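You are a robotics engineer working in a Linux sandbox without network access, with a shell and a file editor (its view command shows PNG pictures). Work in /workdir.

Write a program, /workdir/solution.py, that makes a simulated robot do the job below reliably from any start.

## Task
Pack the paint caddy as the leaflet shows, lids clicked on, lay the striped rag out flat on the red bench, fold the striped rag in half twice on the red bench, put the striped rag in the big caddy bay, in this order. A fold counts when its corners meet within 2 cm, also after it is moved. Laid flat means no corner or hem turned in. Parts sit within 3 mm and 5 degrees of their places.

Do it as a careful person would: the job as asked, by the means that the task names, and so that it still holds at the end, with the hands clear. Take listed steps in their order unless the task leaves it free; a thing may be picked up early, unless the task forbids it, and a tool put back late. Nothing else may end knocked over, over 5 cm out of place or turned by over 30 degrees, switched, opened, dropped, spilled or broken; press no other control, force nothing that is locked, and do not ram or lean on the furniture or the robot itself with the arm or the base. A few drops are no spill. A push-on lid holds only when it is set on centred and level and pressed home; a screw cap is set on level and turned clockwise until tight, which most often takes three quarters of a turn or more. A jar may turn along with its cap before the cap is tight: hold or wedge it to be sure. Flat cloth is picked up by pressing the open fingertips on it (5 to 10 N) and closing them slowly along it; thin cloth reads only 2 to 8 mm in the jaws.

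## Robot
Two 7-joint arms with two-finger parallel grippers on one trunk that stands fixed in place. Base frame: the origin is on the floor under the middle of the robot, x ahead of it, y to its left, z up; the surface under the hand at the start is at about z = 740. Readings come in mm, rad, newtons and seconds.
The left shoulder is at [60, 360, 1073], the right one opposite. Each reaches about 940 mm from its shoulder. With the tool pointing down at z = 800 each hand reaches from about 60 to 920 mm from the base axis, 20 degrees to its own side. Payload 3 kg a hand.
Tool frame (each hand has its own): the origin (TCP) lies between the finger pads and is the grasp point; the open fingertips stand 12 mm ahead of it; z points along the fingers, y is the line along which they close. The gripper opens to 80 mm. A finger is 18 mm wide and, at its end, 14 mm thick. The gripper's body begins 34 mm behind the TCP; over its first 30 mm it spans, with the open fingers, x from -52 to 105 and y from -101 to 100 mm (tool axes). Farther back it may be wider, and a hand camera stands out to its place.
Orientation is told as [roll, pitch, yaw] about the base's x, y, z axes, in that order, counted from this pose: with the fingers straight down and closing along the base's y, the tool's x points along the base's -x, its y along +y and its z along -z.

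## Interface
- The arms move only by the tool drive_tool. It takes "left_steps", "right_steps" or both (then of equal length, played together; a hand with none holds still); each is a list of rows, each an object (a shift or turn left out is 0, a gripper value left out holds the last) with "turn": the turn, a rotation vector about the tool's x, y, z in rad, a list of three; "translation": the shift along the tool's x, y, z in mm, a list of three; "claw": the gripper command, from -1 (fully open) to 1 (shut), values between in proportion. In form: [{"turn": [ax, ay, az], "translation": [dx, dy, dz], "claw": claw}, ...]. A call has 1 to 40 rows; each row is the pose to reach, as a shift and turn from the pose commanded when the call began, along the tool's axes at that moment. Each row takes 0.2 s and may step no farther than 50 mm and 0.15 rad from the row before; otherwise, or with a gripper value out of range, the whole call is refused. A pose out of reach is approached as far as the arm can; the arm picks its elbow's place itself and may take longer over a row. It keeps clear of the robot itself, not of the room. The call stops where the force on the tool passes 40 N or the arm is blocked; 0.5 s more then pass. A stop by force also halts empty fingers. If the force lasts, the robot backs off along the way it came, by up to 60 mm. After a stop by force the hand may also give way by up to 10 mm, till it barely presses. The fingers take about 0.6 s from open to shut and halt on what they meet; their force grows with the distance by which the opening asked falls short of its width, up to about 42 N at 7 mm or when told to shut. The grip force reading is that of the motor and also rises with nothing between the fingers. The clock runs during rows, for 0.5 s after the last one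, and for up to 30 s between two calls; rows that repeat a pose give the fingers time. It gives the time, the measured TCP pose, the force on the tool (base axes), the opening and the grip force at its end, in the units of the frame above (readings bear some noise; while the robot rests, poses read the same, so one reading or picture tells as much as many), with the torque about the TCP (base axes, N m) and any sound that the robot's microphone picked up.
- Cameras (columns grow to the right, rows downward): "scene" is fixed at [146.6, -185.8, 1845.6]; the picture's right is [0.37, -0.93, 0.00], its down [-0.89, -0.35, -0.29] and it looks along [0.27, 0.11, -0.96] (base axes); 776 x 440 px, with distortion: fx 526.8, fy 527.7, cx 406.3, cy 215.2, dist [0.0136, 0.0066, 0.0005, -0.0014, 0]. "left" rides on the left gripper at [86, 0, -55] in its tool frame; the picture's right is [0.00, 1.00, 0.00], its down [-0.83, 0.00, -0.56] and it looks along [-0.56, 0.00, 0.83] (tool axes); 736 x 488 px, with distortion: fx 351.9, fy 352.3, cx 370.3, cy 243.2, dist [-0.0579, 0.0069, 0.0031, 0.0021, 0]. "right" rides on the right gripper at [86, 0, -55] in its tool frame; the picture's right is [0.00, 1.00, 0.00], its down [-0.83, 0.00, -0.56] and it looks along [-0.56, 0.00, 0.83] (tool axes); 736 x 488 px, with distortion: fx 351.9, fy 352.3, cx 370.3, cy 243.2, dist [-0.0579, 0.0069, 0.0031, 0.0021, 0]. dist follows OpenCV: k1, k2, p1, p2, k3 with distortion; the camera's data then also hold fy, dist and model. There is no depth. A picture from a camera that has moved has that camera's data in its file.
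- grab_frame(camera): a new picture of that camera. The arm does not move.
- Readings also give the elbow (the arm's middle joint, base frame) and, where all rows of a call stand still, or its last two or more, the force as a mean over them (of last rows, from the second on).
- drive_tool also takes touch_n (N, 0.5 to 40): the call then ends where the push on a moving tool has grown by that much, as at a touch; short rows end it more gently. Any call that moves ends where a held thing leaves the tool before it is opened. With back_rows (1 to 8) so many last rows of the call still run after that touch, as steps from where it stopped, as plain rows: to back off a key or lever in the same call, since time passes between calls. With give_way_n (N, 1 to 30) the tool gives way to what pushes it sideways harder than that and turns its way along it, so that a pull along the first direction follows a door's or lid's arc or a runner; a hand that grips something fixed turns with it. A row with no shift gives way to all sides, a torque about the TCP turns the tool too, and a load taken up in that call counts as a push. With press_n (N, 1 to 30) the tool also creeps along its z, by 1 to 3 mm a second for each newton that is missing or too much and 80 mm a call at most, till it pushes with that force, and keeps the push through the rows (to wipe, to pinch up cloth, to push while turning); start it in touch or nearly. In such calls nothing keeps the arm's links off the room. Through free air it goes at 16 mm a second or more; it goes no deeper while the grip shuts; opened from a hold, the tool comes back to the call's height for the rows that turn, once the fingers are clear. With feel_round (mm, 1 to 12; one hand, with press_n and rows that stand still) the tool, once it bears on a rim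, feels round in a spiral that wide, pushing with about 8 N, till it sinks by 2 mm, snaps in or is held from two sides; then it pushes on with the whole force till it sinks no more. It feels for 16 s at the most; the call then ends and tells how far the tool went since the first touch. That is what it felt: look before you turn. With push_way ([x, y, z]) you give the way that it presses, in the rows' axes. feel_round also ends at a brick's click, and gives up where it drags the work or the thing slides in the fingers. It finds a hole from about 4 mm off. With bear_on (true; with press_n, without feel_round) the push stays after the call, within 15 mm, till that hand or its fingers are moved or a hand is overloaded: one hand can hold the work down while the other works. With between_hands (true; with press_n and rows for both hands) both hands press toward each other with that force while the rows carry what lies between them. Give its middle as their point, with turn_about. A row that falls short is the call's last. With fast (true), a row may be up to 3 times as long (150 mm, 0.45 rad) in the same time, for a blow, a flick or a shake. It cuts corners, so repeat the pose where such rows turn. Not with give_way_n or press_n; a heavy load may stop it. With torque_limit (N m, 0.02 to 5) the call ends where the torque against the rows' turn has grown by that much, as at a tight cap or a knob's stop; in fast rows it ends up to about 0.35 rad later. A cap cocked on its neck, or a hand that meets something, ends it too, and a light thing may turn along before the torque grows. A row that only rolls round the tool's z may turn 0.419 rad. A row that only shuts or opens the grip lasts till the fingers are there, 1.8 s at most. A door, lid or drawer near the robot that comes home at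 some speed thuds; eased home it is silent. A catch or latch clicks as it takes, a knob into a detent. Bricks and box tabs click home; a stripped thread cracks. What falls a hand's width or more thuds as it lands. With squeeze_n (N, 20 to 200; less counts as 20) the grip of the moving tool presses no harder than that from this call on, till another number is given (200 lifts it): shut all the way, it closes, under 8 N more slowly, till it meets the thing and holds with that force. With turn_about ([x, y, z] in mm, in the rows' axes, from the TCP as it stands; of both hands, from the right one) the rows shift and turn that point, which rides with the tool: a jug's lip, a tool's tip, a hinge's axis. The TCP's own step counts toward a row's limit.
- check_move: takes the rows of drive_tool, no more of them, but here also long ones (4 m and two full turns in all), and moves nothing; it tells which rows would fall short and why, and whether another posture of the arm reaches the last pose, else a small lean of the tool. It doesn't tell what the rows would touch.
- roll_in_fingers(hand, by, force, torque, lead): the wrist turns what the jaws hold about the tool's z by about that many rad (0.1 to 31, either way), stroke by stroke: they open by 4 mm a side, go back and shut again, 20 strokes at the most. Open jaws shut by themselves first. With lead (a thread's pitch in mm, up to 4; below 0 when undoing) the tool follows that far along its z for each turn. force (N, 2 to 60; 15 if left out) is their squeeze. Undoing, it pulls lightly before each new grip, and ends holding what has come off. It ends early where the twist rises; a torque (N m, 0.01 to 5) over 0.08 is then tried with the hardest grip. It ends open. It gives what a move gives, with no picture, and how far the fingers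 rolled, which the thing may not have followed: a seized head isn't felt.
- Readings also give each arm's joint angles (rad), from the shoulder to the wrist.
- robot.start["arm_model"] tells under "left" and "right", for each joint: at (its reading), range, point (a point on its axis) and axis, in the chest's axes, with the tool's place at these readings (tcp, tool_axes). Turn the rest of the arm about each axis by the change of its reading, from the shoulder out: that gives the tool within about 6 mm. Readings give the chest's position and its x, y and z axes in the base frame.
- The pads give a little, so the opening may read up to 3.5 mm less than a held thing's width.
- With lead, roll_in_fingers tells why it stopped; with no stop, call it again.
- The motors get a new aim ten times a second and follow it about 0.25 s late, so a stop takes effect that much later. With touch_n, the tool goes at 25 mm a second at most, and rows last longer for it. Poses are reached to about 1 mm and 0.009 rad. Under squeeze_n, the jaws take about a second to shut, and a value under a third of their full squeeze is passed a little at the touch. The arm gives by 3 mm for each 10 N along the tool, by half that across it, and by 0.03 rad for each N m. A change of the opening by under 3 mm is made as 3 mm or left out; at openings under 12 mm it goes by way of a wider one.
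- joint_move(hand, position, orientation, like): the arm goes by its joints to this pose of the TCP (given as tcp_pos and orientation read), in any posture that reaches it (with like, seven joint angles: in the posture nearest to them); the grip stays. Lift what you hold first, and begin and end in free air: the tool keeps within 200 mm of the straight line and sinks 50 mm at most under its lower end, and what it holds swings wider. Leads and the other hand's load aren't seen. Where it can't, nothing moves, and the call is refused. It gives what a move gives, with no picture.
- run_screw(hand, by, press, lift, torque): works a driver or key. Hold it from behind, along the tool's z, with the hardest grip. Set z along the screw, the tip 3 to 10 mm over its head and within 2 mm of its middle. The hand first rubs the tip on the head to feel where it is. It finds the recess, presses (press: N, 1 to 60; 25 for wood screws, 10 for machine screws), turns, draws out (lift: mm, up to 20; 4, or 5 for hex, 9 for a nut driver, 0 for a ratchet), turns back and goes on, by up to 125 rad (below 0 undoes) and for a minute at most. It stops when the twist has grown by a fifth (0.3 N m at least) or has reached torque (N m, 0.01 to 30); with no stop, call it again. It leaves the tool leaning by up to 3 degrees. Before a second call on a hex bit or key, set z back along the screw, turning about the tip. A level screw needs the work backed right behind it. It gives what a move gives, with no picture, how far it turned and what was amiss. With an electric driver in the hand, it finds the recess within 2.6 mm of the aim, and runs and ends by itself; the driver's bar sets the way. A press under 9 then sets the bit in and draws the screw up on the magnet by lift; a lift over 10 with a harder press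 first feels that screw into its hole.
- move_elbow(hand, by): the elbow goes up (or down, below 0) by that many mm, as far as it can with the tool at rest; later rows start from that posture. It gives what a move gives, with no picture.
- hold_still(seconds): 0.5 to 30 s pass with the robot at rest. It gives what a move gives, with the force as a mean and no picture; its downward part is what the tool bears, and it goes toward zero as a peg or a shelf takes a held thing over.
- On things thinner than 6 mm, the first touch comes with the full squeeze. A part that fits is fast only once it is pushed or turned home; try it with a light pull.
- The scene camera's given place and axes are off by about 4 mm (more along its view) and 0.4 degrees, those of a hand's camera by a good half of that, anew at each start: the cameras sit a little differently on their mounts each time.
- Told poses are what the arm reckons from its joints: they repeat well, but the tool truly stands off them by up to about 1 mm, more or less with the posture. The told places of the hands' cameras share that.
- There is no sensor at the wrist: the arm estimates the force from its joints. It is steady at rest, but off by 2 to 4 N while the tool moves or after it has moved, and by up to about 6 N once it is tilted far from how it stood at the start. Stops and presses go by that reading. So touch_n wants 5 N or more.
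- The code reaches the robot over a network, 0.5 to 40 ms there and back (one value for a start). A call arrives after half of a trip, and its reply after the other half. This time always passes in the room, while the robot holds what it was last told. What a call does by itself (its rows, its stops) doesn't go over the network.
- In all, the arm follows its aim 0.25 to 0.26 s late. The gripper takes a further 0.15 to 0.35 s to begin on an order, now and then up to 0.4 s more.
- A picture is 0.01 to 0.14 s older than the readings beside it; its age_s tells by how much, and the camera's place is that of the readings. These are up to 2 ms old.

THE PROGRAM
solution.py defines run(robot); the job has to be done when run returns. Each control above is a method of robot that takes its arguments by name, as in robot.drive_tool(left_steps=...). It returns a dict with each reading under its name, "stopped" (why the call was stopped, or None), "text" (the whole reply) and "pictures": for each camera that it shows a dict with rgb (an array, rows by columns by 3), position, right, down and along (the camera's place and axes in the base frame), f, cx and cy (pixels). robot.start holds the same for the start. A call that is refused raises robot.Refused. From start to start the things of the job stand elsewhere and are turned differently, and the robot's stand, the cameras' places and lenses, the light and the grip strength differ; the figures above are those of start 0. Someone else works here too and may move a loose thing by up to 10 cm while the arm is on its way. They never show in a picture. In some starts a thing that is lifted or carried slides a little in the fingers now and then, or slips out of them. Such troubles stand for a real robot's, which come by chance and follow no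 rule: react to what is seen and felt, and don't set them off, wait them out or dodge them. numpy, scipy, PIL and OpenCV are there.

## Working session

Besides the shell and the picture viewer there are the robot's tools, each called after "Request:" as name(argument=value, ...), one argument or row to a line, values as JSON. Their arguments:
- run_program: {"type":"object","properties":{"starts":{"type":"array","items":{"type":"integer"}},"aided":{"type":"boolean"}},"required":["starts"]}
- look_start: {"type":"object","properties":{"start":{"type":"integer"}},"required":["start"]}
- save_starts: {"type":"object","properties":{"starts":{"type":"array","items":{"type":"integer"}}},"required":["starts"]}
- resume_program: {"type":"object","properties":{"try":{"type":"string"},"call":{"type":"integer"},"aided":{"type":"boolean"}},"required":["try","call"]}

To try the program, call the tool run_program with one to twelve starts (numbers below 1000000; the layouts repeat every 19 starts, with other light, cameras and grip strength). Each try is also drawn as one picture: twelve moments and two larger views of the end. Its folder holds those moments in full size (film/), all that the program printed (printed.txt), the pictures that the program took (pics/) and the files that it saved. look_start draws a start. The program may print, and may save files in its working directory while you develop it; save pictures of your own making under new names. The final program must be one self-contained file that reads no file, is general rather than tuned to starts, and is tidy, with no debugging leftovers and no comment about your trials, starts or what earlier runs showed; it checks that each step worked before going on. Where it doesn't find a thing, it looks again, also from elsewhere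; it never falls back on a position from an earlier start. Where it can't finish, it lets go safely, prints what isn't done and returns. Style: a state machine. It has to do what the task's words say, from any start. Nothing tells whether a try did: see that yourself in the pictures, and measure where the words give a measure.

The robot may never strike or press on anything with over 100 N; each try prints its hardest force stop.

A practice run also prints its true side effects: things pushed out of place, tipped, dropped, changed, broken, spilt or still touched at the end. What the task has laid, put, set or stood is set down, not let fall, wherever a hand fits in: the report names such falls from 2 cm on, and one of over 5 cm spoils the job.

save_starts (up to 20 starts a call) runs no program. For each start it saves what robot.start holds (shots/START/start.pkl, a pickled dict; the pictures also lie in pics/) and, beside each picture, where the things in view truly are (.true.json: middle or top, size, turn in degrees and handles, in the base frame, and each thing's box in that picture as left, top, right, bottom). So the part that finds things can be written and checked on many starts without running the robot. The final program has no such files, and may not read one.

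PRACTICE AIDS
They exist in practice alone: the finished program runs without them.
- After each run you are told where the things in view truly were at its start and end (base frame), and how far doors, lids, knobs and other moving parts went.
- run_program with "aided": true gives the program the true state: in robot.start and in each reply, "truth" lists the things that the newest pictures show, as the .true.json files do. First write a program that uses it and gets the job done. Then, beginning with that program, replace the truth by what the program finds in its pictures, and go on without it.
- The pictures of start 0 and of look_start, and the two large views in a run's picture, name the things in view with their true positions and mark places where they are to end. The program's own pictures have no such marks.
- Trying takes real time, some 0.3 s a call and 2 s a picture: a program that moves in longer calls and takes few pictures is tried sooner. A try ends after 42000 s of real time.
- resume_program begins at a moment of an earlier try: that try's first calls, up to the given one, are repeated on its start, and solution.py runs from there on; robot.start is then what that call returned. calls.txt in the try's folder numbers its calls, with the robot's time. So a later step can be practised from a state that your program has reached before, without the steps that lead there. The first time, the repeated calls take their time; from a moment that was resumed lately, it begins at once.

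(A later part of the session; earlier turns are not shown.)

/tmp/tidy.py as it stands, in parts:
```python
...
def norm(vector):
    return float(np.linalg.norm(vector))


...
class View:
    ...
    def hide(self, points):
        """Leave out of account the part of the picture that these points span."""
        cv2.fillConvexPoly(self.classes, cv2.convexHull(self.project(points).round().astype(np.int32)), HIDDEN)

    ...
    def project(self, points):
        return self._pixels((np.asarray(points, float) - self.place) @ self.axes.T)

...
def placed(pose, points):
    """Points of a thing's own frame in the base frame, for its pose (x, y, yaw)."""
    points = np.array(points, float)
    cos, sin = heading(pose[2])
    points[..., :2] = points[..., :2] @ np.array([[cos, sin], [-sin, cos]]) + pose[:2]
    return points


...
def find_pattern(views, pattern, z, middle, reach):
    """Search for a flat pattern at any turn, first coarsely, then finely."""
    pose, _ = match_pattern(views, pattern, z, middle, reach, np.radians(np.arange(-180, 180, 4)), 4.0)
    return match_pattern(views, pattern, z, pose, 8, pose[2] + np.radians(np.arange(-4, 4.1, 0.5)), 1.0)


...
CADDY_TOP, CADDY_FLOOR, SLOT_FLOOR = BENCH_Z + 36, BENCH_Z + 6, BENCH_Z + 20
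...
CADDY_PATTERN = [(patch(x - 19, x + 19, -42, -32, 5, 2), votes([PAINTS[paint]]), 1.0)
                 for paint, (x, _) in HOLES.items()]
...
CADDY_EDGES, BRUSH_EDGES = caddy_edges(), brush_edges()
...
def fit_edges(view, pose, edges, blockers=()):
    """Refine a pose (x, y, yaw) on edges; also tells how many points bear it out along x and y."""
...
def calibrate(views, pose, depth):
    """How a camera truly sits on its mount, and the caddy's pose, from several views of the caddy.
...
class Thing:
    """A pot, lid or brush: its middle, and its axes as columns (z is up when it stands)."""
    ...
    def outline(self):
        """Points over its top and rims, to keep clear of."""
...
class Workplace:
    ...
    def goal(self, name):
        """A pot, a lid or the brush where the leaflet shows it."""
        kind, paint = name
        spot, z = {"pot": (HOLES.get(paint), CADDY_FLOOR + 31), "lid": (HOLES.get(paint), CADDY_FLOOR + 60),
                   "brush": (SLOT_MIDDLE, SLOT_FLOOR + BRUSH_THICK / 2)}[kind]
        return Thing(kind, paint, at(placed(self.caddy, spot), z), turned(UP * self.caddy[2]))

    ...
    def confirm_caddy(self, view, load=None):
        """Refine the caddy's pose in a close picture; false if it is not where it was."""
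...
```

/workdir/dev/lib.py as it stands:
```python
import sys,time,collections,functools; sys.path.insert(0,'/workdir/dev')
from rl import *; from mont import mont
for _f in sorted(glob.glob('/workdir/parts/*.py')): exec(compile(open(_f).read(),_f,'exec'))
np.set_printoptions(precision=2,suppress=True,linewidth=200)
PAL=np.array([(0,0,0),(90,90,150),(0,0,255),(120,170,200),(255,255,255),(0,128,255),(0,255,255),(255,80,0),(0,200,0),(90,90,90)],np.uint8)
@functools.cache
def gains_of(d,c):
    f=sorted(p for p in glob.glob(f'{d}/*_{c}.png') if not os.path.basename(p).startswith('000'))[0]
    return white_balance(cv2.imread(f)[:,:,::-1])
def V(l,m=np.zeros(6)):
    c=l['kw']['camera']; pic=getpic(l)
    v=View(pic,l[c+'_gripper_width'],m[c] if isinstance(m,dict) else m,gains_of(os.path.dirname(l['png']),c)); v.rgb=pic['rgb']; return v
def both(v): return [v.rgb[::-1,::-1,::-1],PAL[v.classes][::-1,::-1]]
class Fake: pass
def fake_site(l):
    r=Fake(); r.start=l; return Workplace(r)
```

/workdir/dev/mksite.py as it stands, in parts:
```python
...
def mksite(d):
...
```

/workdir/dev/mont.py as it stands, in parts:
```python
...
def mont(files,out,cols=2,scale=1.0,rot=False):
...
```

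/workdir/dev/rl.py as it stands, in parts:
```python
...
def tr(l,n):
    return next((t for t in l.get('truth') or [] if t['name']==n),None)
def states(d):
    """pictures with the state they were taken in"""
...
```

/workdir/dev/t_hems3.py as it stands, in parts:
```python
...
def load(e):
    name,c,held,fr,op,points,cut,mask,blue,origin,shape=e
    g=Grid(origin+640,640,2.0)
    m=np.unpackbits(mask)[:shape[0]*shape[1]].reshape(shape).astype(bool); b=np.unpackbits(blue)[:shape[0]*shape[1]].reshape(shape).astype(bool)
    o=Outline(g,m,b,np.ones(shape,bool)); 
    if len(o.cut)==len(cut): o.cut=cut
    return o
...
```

```bash
cd /workdir; python - <<'EOF'
import sys; sys.path.insert(0,'/workdir/dev')
from lib import *
d='/workdir/runs/066_start257'
S=states(d)
last={}
for s,l in S:
    for n in ('paint caddy','blue sample pot','green pot lid','green sample pot'):
        t=tr(l,n)
        if t and l['n']<620:
            k=str([t.get('centre'),t.get('yaw'),t.get('tilt')])
            if k!=last.get(n): print(l['n'],s[:34],n,k[:250]); last[n]=k
EOF
```

```text
2 SURVEY None 0 paint caddy [[465.0, -300.0, 758.0], -90.0, 0]
2 SURVEY None 0 blue sample pot [[376.0, 481.0, 771.0], 117.0, 0]
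2 SURVEY None 0 green pot lid [[337.0, 269.0, 747.0], -8.0, 0]
2 SURVEY None 0 green sample pot [[347.0, 362.0, 771.0], -130.0, 0]
25 SET_DOWN ('pot', 'green') 61 green sample pot [[347.0, 365.0, 771.0], -130.0, 0]
27 SET_DOWN ('pot', 'green') 61 green sample pot [[560.0, -48.0, 804.0], -130.0, 0]
32 PICK ('pot', 'green') 73 green sample pot [[560.0, -48.0, 771.0], -130.0, 0]
38 SEAT_POT ('pot', 'green') 82 green sample pot [[363.0, -378.0, 821.0], -129.0, 0]
43 SEAT_POT ('pot', 'green') 82 green sample pot [[364.0, -375.0, 777.0], -129.0, 0]
75 SET_DOWN ('pot', 'blue') 135 blue sample pot [[376.0, 485.0, 771.0], 117.0, 0]
77 SET_DOWN ('pot', 'blue') 135 blue sample pot [[557.0, -47.0, 805.0], 117.0, 0]
82 PICK ('pot', 'blue') 146 blue sample pot [[557.0, -48.0, 771.0], 117.0, 0]
88 SEAT_POT ('pot', 'blue') 154 blue sample pot [[430.0, -376.0, 821.0], 119.0, 0]
90 SEAT_POT ('pot', 'blue') 154 blue sample pot [[480.0, -230.0, 1054.0], 119.0, 0]
92 SEAT_POT ('pot', 'blue') 154 blue sample pot [[434.0, -378.0, 821.0], 119.0, 0]
94 SEAT_POT ('pot', 'blue') 154 blue sample pot [[484.0, -233.0, 1054.0], 119.0, 0]
96 SEAT_POT ('pot', 'blue') 154 blue sample pot [[434.0, -378.0, 820.0], 119.0, 0]
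101 SEAT_POT ('pot', 'blue') 154 blue sample pot [[434.0, -377.0, 821.0], 119.0, 0]
103 SEAT_POT ('pot', 'blue') 154 blue sample pot [[484.0, -233.0, 1055.0], 119.0, 0]
105 SEAT_POT ('pot', 'blue') 154 blue sample pot [[435.0, -378.0, 821.0], 119.0, 0]
109 SEAT_POT ('pot', 'blue') 154 blue sample pot [[485.0, -233.0, 1055.0], 119.0, 0]
111 SEAT_POT ('pot', 'blue') 154 blue sample pot [[437.0, -378.0, 821.0], 119.0, 1]
113 SEAT_POT ('pot', 'blue') 154 blue sample pot [[485.0, -233.0, 1055.0], 119.0, 1]
115 SEAT_POT ('pot', 'blue') 154 blue sample pot [[437.0, -378.0, 821.0], 119.0, 1]
119 SEAT_POT ('pot', 'blue') 154 blue sample pot [[432.0, -377.0, 821.0], 119.0, 0]
121 SEAT_POT ('pot', 'blue') 154 blue sample pot [[485.0, -232.0, 1054.0], 119.0, 0]
123 SEAT_POT ('pot', 'blue') 154 blue sample pot [[431.0, -378.0, 821.0], 119.0, 0]
127 SEAT_POT ('pot', 'blue') 154 blue sample pot [[434.0, -376.0, 820.0], 119.0, 0]
129 SEAT_POT ('pot', 'blue') 154 blue sample pot [[485.0, -232.0, 1054.0], 119.0, 0]
131 SEAT_POT ('pot', 'blue') 154 blue sample pot [[434.0, -377.0, 821.0], 119.0, 0]
135 SEAT_POT ('pot', 'blue') 154 blue sample pot [[434.0, -379.0, 821.0], 119.0, 1]
139 SEAT_POT ('pot', 'blue') 154 blue sample pot [[438.0, -377.0, 821.0], 120.0, 0]
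141 SEAT_POT ('pot', 'blue') 154 blue sample pot [[485.0, -232.0, 1056.0], 120.0, 0]
143 SEAT_POT ('pot', 'blue') 154 blue sample pot [[438.0, -378.0, 821.0], 120.0, 0]
148 SEAT_POT ('pot', 'blue') 154 blue sample pot [[430.0, -377.0, 821.0], 120.0, 0]
154 SEAT_POT ('pot', 'blue') 154 blue sample pot [[430.0, -377.0, 777.0], 120.0, 0]
184 SEAT_POT ('pot', 'blue') 287 paint caddy [[465.0, -301.0, 758.0], -90.0, 0]
184 SEAT_POT ('pot', 'blue') 287 blue sample pot [[440.0, -376.0, 820.0], 122.0, 5]
186 SEAT_POT ('pot', 'blue') 287 blue sample pot [[489.0, -231.0, 1049.0], 122.0, 5]
188 SEAT_POT ('pot', 'blue') 287 blue sample pot [[433.0, -379.0, 823.0], 122.0, 3]
190 SEAT_POT ('pot', 'blue') 287 blue sample pot [[487.0, -234.0, 1049.0], 122.0, 3]
192 SEAT_POT ('pot', 'blue') 287 blue sample pot [[433.0, -379.0, 823.0], 122.0, 3]
196 SEAT_POT ('pot', 'blue') 287 blue sample pot [[434.0, -379.0, 824.0], 122.0, 3]
201 SEAT_POT ('pot', 'blue') 287 blue sample pot [[488.0, -235.0, 1050.0], 123.0, 3]
201 SEAT_POT ('pot', 'blue') 287 green sample pot [[364.0, -376.0, 777.0], -128.0, 0]
203 SEAT_POT ('pot', 'blue') 287 blue sample pot [[436.0, -379.0, 824.0], 123.0, 3]
208 SEAT_POT ('pot', 'blue') 287 blue sample pot [[431.0, -379.0, 824.0], 123.0, 3]
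213 SEAT_POT ('pot', 'blue') 287 blue sample pot [[432.0, -378.0, 777.0], 123.0, 0]
243 SEAT_POT ('pot', 'blue') 374 paint caddy [[465.0, -302.0, 758.0], -90.0, 0]
243 SEAT_POT ('pot', 'blue') 374 blue sample pot [[435.0, -377.0, 821.0], 124.0, 0]
243 SEAT_POT ('pot', 'blue') 374 green sample pot [[365.0, -377.0, 777.0], -128.0, 0]
245 SEAT_POT ('pot', 'blue') 374 blue sample pot [[487.0, -232.0, 1054.0], 124.0, 0]
247 SEAT_POT ('pot', 'blue') 374 blue sample pot [[435.0, -381.0, 821.0], 124.0, 0]
249 SEAT_POT ('pot', 'blue') 374 blue sample pot [[486.0, -236.0, 1054.0], 124.0, 0]
251 SEAT_POT ('pot', 'blue') 374 blue sample pot [[436.0, -381.0, 821.0], 124.0, 0]
255 SEAT_POT ('pot', 'blue') 374 blue sample pot [[434.0, -381.0, 821.0], 124.0, 0]
257 SEAT_POT ('pot', 'blue') 374 blue sample pot [[484.0, -236.0, 1055.0], 124.0, 0]
259 SEAT_POT ('pot', 'blue') 374 blue sample pot [[434.0, -382.0, 821.0], 124.0, 0]
263 SEAT_POT ('pot', 'blue') 374 blue sample pot [[485.0, -236.0, 1055.0], 124.0, 1]
265 SEAT_POT ('pot', 'blue') 374 blue sample pot [[437.0, -382.0, 821.0], 124.0, 1]
267 SEAT_POT ('pot', 'blue') 374 blue sample pot [[485.0, -236.0, 1055.0], 124.0, 1]
269 SEAT_POT ('pot', 'blue') 374 blue sample pot [[437.0, -382.0, 821.0], 124.0, 1]
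274 SEAT_POT ('pot', 'blue') 374 blue sample pot [[433.0, -380.0, 821.0], 124.0, 1]
276 SEAT_POT ('pot', 'blue') 374 blue sample pot [[485.0, -235.0, 1055.0], 124.0, 1]
278 SEAT_POT ('pot', 'blue') 374 blue sample pot [[432.0, -381.0, 823.0], 124.0, 1]
283 SEAT_POT ('pot', 'blue') 374 paint caddy [[465.0, -303.0, 758.0], -90.0, 0]
283 SEAT_POT ('pot', 'blue') 374 blue sample pot [[434.0, -379.0, 822.0], 124.0, 1]
285 SEAT_POT ('pot', 'blue') 374 blue sample pot [[486.0, -236.0, 1054.0], 124.0, 1]
287 SEAT_POT ('pot', 'blue') 374 blue sample pot [[434.0, -380.0, 822.0], 124.0, 1]
293 SEAT_POT ('pot', 'blue') 374 blue sample pot [[434.0, -379.0, 777.0], 125.0, 0]
318 SEAT_POT ('pot', 'orange') 486 paint caddy [[466.0, -303.0, 758.0], -90.0, 0]
325 SET_DOWN ('lid', 'green') 505 green pot lid [[340.0, 273.0, 748.0], -7.0, 0]
327 SET_DOWN ('lid', 'green') 505 green pot lid [[545.0, -48.0, 784.0], -8.0, 0]
332 PICK ('lid', 'green') 518 green pot lid [[545.0, -48.0, 747.0], -8.0, 0]
338 FIT_LID ('lid', 'green') 526 green pot lid [[367.0, -382.0, 829.0], 5.0, 0]
340 FIT_LID ('lid', 'green') 526 green pot lid [[484.0, -234.0, 1064.0], 5.0, 0]
342 FIT_LID ('lid', 'green') 526 green pot lid [[367.0, -382.0, 831.0], 5.0, 0]
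346 FIT_LID ('lid', 'green') 526 green pot lid [[367.0, -382.0, 832.0], 5.0, 1]
348 FIT_LID ('lid', 'green') 526 green pot lid [[485.0, -235.0, 1063.0], 5.0, 1]
350 FIT_LID ('lid', 'green') 526 green pot lid [[366.0, -382.0, 832.0], 5.0, 1]
354 FIT_LID ('lid', 'green') 526 green pot lid [[482.0, -234.0, 1065.0], 5.0, 1]
356 FIT_LID ('lid', 'green') 526 green pot lid [[368.0, -382.0, 832.0], 5.0, 0]
358 FIT_LID ('lid', 'green') 526 green pot lid [[482.0, -234.0, 1064.0], 5.0, 0]
360 FIT_LID ('lid', 'green') 526 green pot lid [[367.0, -382.0, 831.0], 5.0, 0]
365 FIT_LID ('lid', 'green') 526 green pot lid [[365.0, -382.0, 832.0], 5.0, 1]
367 FIT_LID ('lid', 'green') 526 green pot lid [[484.0, -235.0, 1065.0], 5.0, 1]
369 FIT_LID ('lid', 'green') 526 green pot lid [[365.0, -382.0, 832.0], 5.0, 1]
373 FIT_LID ('lid', 'green') 526 green pot lid [[366.0, -381.0, 832.0], 5.0, 1]
375 FIT_LID ('lid', 'green') 526 green pot lid [[484.0, -235.0, 1064.0], 5.0, 1]
377 FIT_LID ('lid', 'green') 526 green pot lid [[366.0, -381.0, 832.0], 5.0, 1]
382 FIT_LID ('lid', 'green') 526 green pot lid [[366.0, -385.0, 832.0], 5.0, 1]
382 FIT_LID ('lid', 'green') 526 green sample pot [[366.0, -378.0, 777.0], -128.0, 0]
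384 FIT_LID ('lid', 'green') 526 green pot lid [[484.0, -236.0, 1064.0], 5.0, 1]
386 FIT_LID ('lid', 'green') 526 green pot lid [[366.0, -385.0, 832.0], 5.0, 1]
390 FIT_LID ('lid', 'green') 526 green pot lid [[369.0, -382.0, 832.0], 5.0, 1]
392 FIT_LID ('lid', 'green') 526 green pot lid [[484.0, -234.0, 1064.0], 5.0, 2]
394 FIT_LID ('lid', 'green') 526 green pot lid [[368.0, -382.0, 832.0], 5.0, 2]
401 FIT_LID ('lid', 'green') 526 green pot lid [[361.0, -382.0, 836.0], 3.0, 14]
401 FIT_LID ('lid', 'green') 526 green sample pot [[366.0, -380.0, 777.0], -126.0, 0]
403 FIT_LID ('lid', 'green') 526 green pot lid [[481.0, -235.0, 1069.0], 4.0, 14]
405 FIT_LID ('lid', 'green') 526 green pot lid [[364.0, -384.0, 846.0], 4.0, 43]
410 SET_DOWN ('lid', 'green') 660 green pot lid [[544.0, -566.0, 796.0], -66.0, 41]
415 PICK ('lid', 'green') 674 green pot lid [[544.0, -568.0, 747.0], -66.0, 0]
421 FIT_LID ('lid', 'green') 680 green pot lid [[367.0, -383.0, 830.0], -63.0, 0]
423 FIT_LID ('lid', 'green') 680 green pot lid [[486.0, -235.0, 1063.0], -63.0, 0]
425 FIT_LID ('lid', 'green') 680 green pot lid [[367.0, -382.0, 832.0], -63.0, 1]
429 FIT_LID ('lid', 'green') 680 green pot lid [[366.0, -382.0, 832.0], -62.0, 1]
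431 FIT_LID ('lid', 'green') 680 green pot lid [[484.0, -235.0, 1063.0], -62.0, 1]
433 FIT_LID ('lid', 'green') 680 green pot lid [[366.0, -383.0, 831.0], -62.0, 1]
437 FIT_LID ('lid', 'green') 680 green pot lid [[486.0, -236.0, 1063.0], -62.0, 3]
439 FIT_LID ('lid', 'green') 680 green pot lid [[367.0, -383.0, 832.0], -62.0, 3]
441 FIT_LID ('lid', 'green') 680 green pot lid [[486.0, -235.0, 1063.0], -62.0, 4]
443 FIT_LID ('lid', 'green') 680 green pot lid [[367.0, -383.0, 832.0], -62.0, 3]
447 FIT_LID ('lid', 'green') 680 green pot lid [[364.0, -383.0, 832.0], -62.0, 3]
449 FIT_LID ('lid', 'green') 680 green pot lid [[485.0, -236.0, 1063.0], -62.0, 3]
451 FIT_LID ('lid', 'green') 680 green pot lid [[364.0, -383.0, 833.0], -62.0, 3]
455 FIT_LID ('lid', 'green') 680 green pot lid [[366.0, -381.0, 833.0], -62.0, 2]
457 FIT_LID ('lid', 'green') 680 green pot lid [[485.0, -236.0, 1064.0], -62.0, 2]
459 FIT_LID ('lid', 'green') 680 green pot lid [[368.0, -382.0, 836.0], -64.0, 21]
465 PICK ('lid', 'blue') 762 green pot lid [[365.0, -379.0, 806.0], -62.0, 0]
465 PICK ('lid', 'blue') 762 green sample pot [[365.0, -379.0, 777.0], -126.0, 0]
479 FIT_LID ('lid', 'blue') 769 blue sample pot [[434.0, -379.0, 777.0], 124.0, 0]
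490 PICK ('lid', 'orange') 808 blue sample pot [[434.0, -380.0, 777.0], 124.0, 0]
```

```bash
cd /workdir; cat > dev/t_257.py <<'EOF'
from mksite import *
d='/workdir/data/066_start257'
site,S=mksite(d)
print('caddy',site.caddy, site.mounts)
P={l['n']:l for s,l in S}
R=[l for s,l in S if s==S[0][0]]
for dp in range(-12,13,6): print(dp, calibrate([V(l) for l in R[-6:] if l['kw']['camera']=='right'],site.caddy,dp))
mount,c0,_=max((calibrate([V(l) for l in R[-6:] if l['kw']['camera']=='right'],site.caddy,dp) for dp in range(-12,13,6)),key=lambda r:r[2])
site.mounts['right']=mount; site.caddy=c0
ims=[]
for n,paint,packed in [(38,'green',[]),(64,'yellow',['green']),(63,'yellow',['green']),(88,'blue',['green','yellow']),(90,None,['green','yellow']),(92,'blue',['green','yellow']),(94,None,['green','yellow']),(96,'blue',['green','yellow'])]:
    if n not in P: continue
    l=P[n]; v=V(l,site.mounts); site.packed={('pot',p) for p in packed}
    t=tr(l,(paint or 'blue')+' sample pot'); load=Thing('pot',paint or 'blue',t['centre'])
    if paint:
        pose,support,agr=fit_edges(v,site.caddy,CADDY_EDGES,[site.goal(k) for k in site.packed]+[load])
        print(n,'close',pose,support,agr, site.confirm_caddy(v,load))
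    else:
        v.hide(load.outline())
        for k in site.packed: v.hide(site.goal(k).outline())
        pose,score=find_pattern([v],CADDY_PATTERN,CADDY_TOP,site.caddy,160); f=fit_edges(v,pose,CADDY_EDGES)
        print(n,'far',pose,score,f, norm((f[0]-site.caddy)*(1,1,150)))
        if norm((f[0]-site.caddy)*(1,1,150))>2.5: site.caddy=f[0]
    im=np.ascontiguousarray(v.rgb[:,:,::-1])
    for p in v.project(placed(np.array([465,-300,0.]),CADDY_EDGES[:,:3])): cv2.circle(im,tuple(p.round().astype(int).clip(-9,2000).tolist()),1,(255,0,255),-1)
    ims.append(im)
mont(ims[:6],'/workdir/view/a.png',2,1.0,True)
print([ (l['n']) for s,l in S if s.startswith('SEAT')][:8])
EOF
cd dev; python t_257.py
```

```text
caddy [ 466.   -303.      0.02] {'left': array([10.06, -2.2 ,  0.34,  0.  ,  0.02, -0.02]), 'right': array([-2.92, -3.12,  0.57,  0.  , -0.01,  0.02])}
-12 (array([ -2.84,  -4.78, -10.72,   0.01,  -0.02,   0.08]), array([ 457.44, -295.88,    0.08]), 0.679144385026738)
-6 (array([-2.1 , -2.61,  0.45,  0.  , -0.  ,  0.  ]), array([ 464.5 , -300.09,    0.  ]), 0.9267676767676768)
0 (array([-2.07, -2.59,  0.44,  0.  , -0.  ,  0.  ]), array([ 464.5 , -300.09,    0.  ]), 0.9249578414839797)
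6 (array([-2.87, -3.09,  0.58,  0.  , -0.01,  0.02]), array([ 463.48, -299.76,    0.02]), 0.9359861591695502)
12 (array([-2.48, -2.45,  1.71, -0.  , -0.01,  0.04]), array([ 463.05, -299.19,    0.03]), 0.8045023696682464)
38 close [ 463.04 -298.35    0.02] [42.12 31.88] 0.9367088607594937 True
63 close [ 462.7  -300.48    0.02] [22.32 79.68] 0.8869565217391304 True
88 close [ 460.17 -299.87    0.02] [ 7. 55.] 0.8493150684931506 False
90 far [ 465.7  -302.48    0.02] 0.6696165800094604 (array([ 466.2 , -302.58,    0.02]), array([ 88.07, 154.93]), 0.8772563176895307) 4.084914802129288
92 close [ 463.56 -300.4     0.01] [ 5.57 60.43] 0.7951807228915663 False
94 far [ 465.2  -302.58    0.02] 0.6879891753196716 (array([ 465.83, -303.11,    0.02]), array([ 86.18, 144.82]), 0.84) 0.691999316398639
96 close [ 463.67 -300.9     0.01] [ 8.32 42.68] 0.8225806451612904 True
[38, 43, 63, 68, 88, 90, 92, 94]
```

View /workdir/view/a.png

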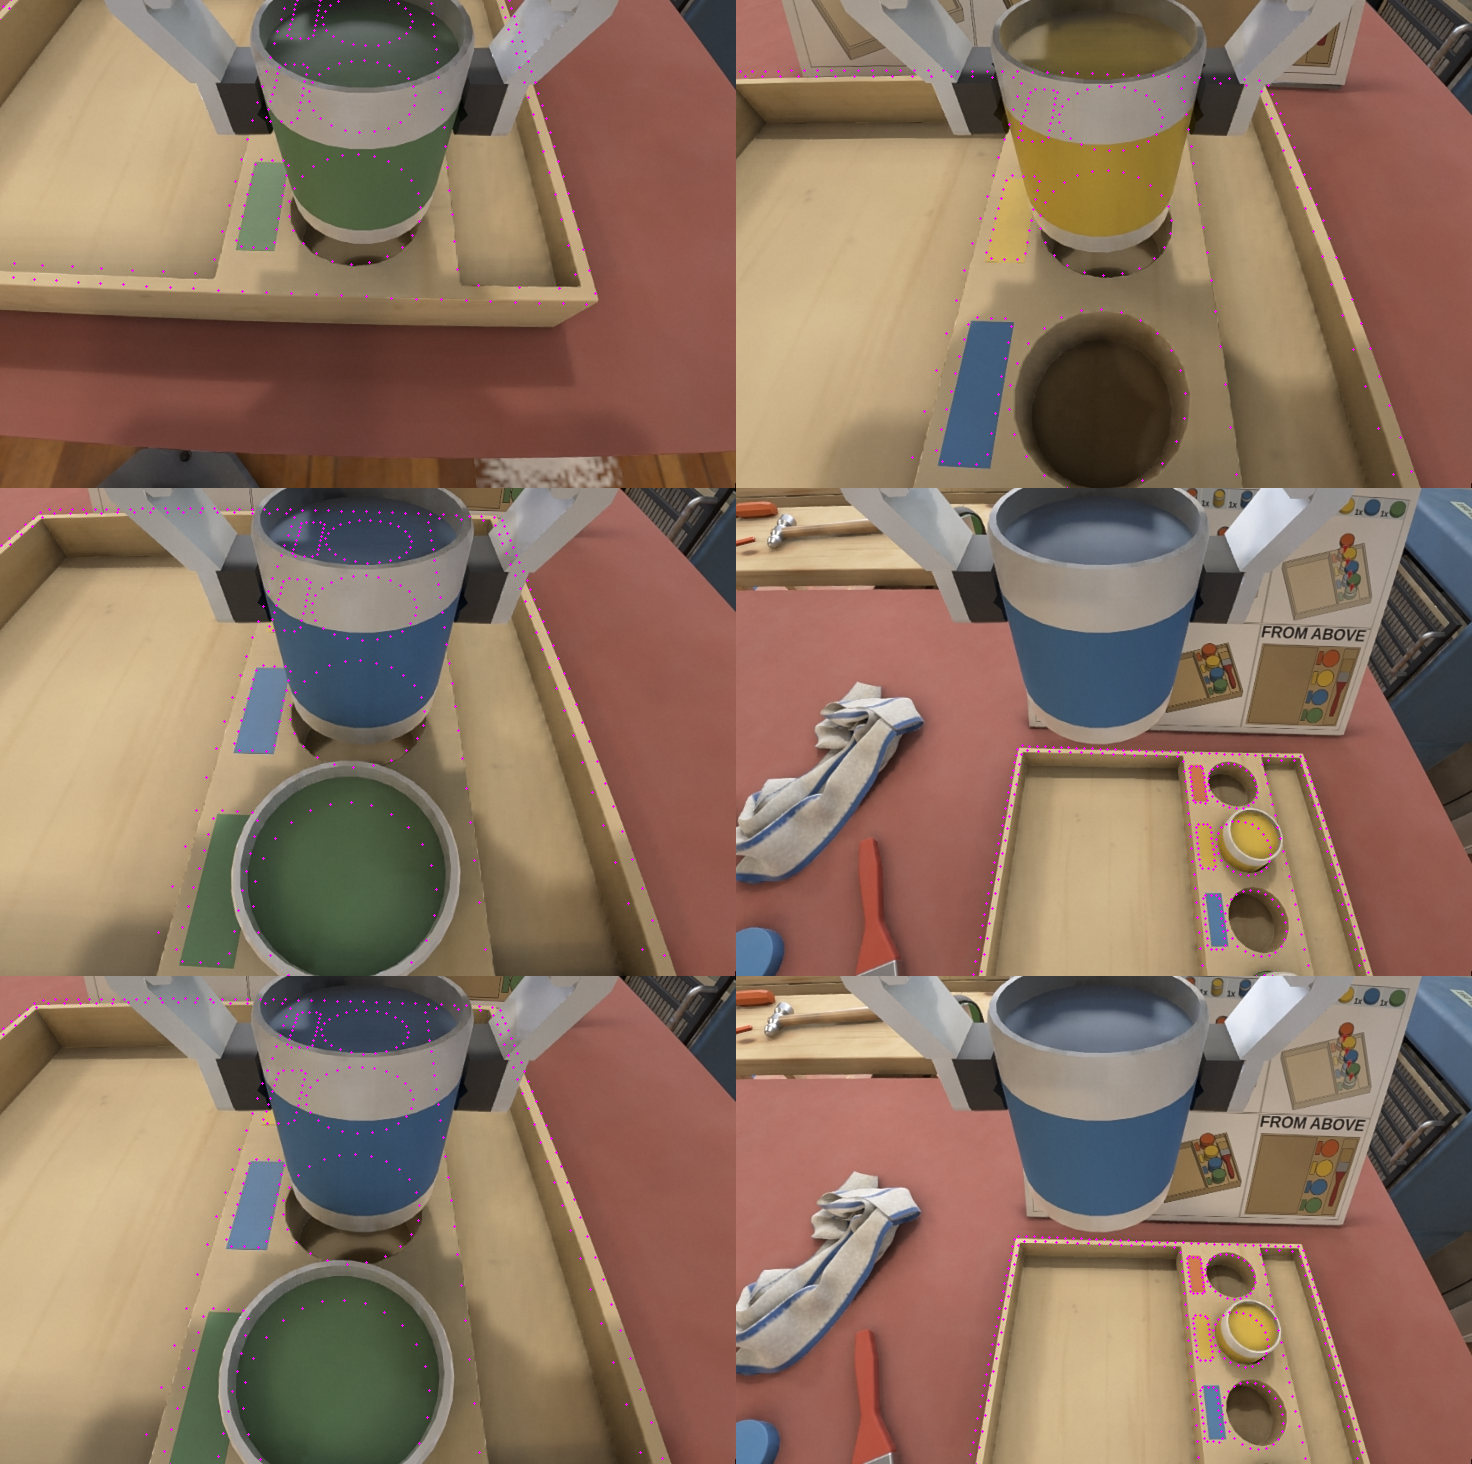

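```bash
cd /workdir; ls; ls parts dev | head -150; wc -l parts/*.py
```

```text
data
dev
parts
pics
runs
shots
solution.py
start0
view
dev:
20_sight_065.py.txt
40_pack_065.py.txt
45_cloth_031.py.txt
45_cloth_041.py.txt
45_cloth_059.py.txt
45_cloth_061.py.txt
50_rag_023.py.txt
50_rag_026.py.txt
50_rag_031.py.txt
50_rag_032.py.txt
50_rag_033.py.txt
50_rag_034.py.txt
50_rag_041.py.txt
50_rag_042.py.txt
50_rag_059.py.txt
50_rag_061.py.txt
50_rag_062.py.txt
50_rag_063.py.txt
50_rag_065.py.txt
50_rag_tandem.py.txt
90_main_063.py.txt
base0.py
build.sh
cam.py
colstat.py
ctx.py
cu.py
d_feat.py
d_fold2.py
d_hems.py
e1.py
e10.py
e11.py
e12.py
e2.py
e20.py
e3.py
e4.py
e4_016.py
e4_021.py
e5.py
e6.py
e7.py
e8.py
e9.py
ed.py
evalsight.py
fz.py
g_fit.py
g_fit2.py
g_fit3.py
last.sh
lg.sh
lib.py
mksite.py
mont.py
pm.sh
rl.py
rs.sh
rx.py
s_2.py
s_b.py
s_corner.py
s_corner2.py
s_drag.py
s_drag2.py
s_drag3.py
s_drag4.py
s_end.py
s_f1.py
s_f1b.py
s_f1c.py
s_face.py
s_flip.py
s_fold.py
s_grip.py
s_grip2.py
s_land.py
s_o.py
s_pre.py
s_q.py
s_share.py
s_sm.py
s_spread.py
s_st.py
s_stop.py
s_stop2.py
s_stop3.py
s_stow.py
s_stow2.py
s_time.py
s_turn.py
s_unc.py
s_w.py
s_wing.py
sh.sh
site.py.txt
solution_063.py.txt
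solution_065.py.txt
spy.py
summ.py
t2.py
t_257.py
t_a.py
t_bend.py
t_cal.py
t_confirm.py
t_dry.py
t_edge.py
t_f2.py
t_feas.py
t_gate.py
t_heap.py
t_hem.py
t_hems2.py
t_hems3.py
t_hold.py
t_l8.py
t_leaf.py
t_mount.py
t_pot.py
t_rag.py
t_rag2.py
t_sc.py
t_sc2.py
t_slide.py
t_survey.py
t_unc.py
t_z.py
tail.py
v024.py
v031.py
v033.py
v034.py
v041.py
v042.py
v059.py
v061.py
v062.py
v063.py
v066.py
v_bay.py
v_c2.py
v_cu.py
v_end.py
v_f1.py
v_f2.py
v_f2c.py
v_fail.py
   235 parts/10_motion.py
   540 parts/20_sight.py
   285 parts/30_cell.py
   611 parts/40_pack.py
   174 parts/45_cloth.py
   774 parts/50_rag.py
    57 parts/90_main.py
  2676 total
```

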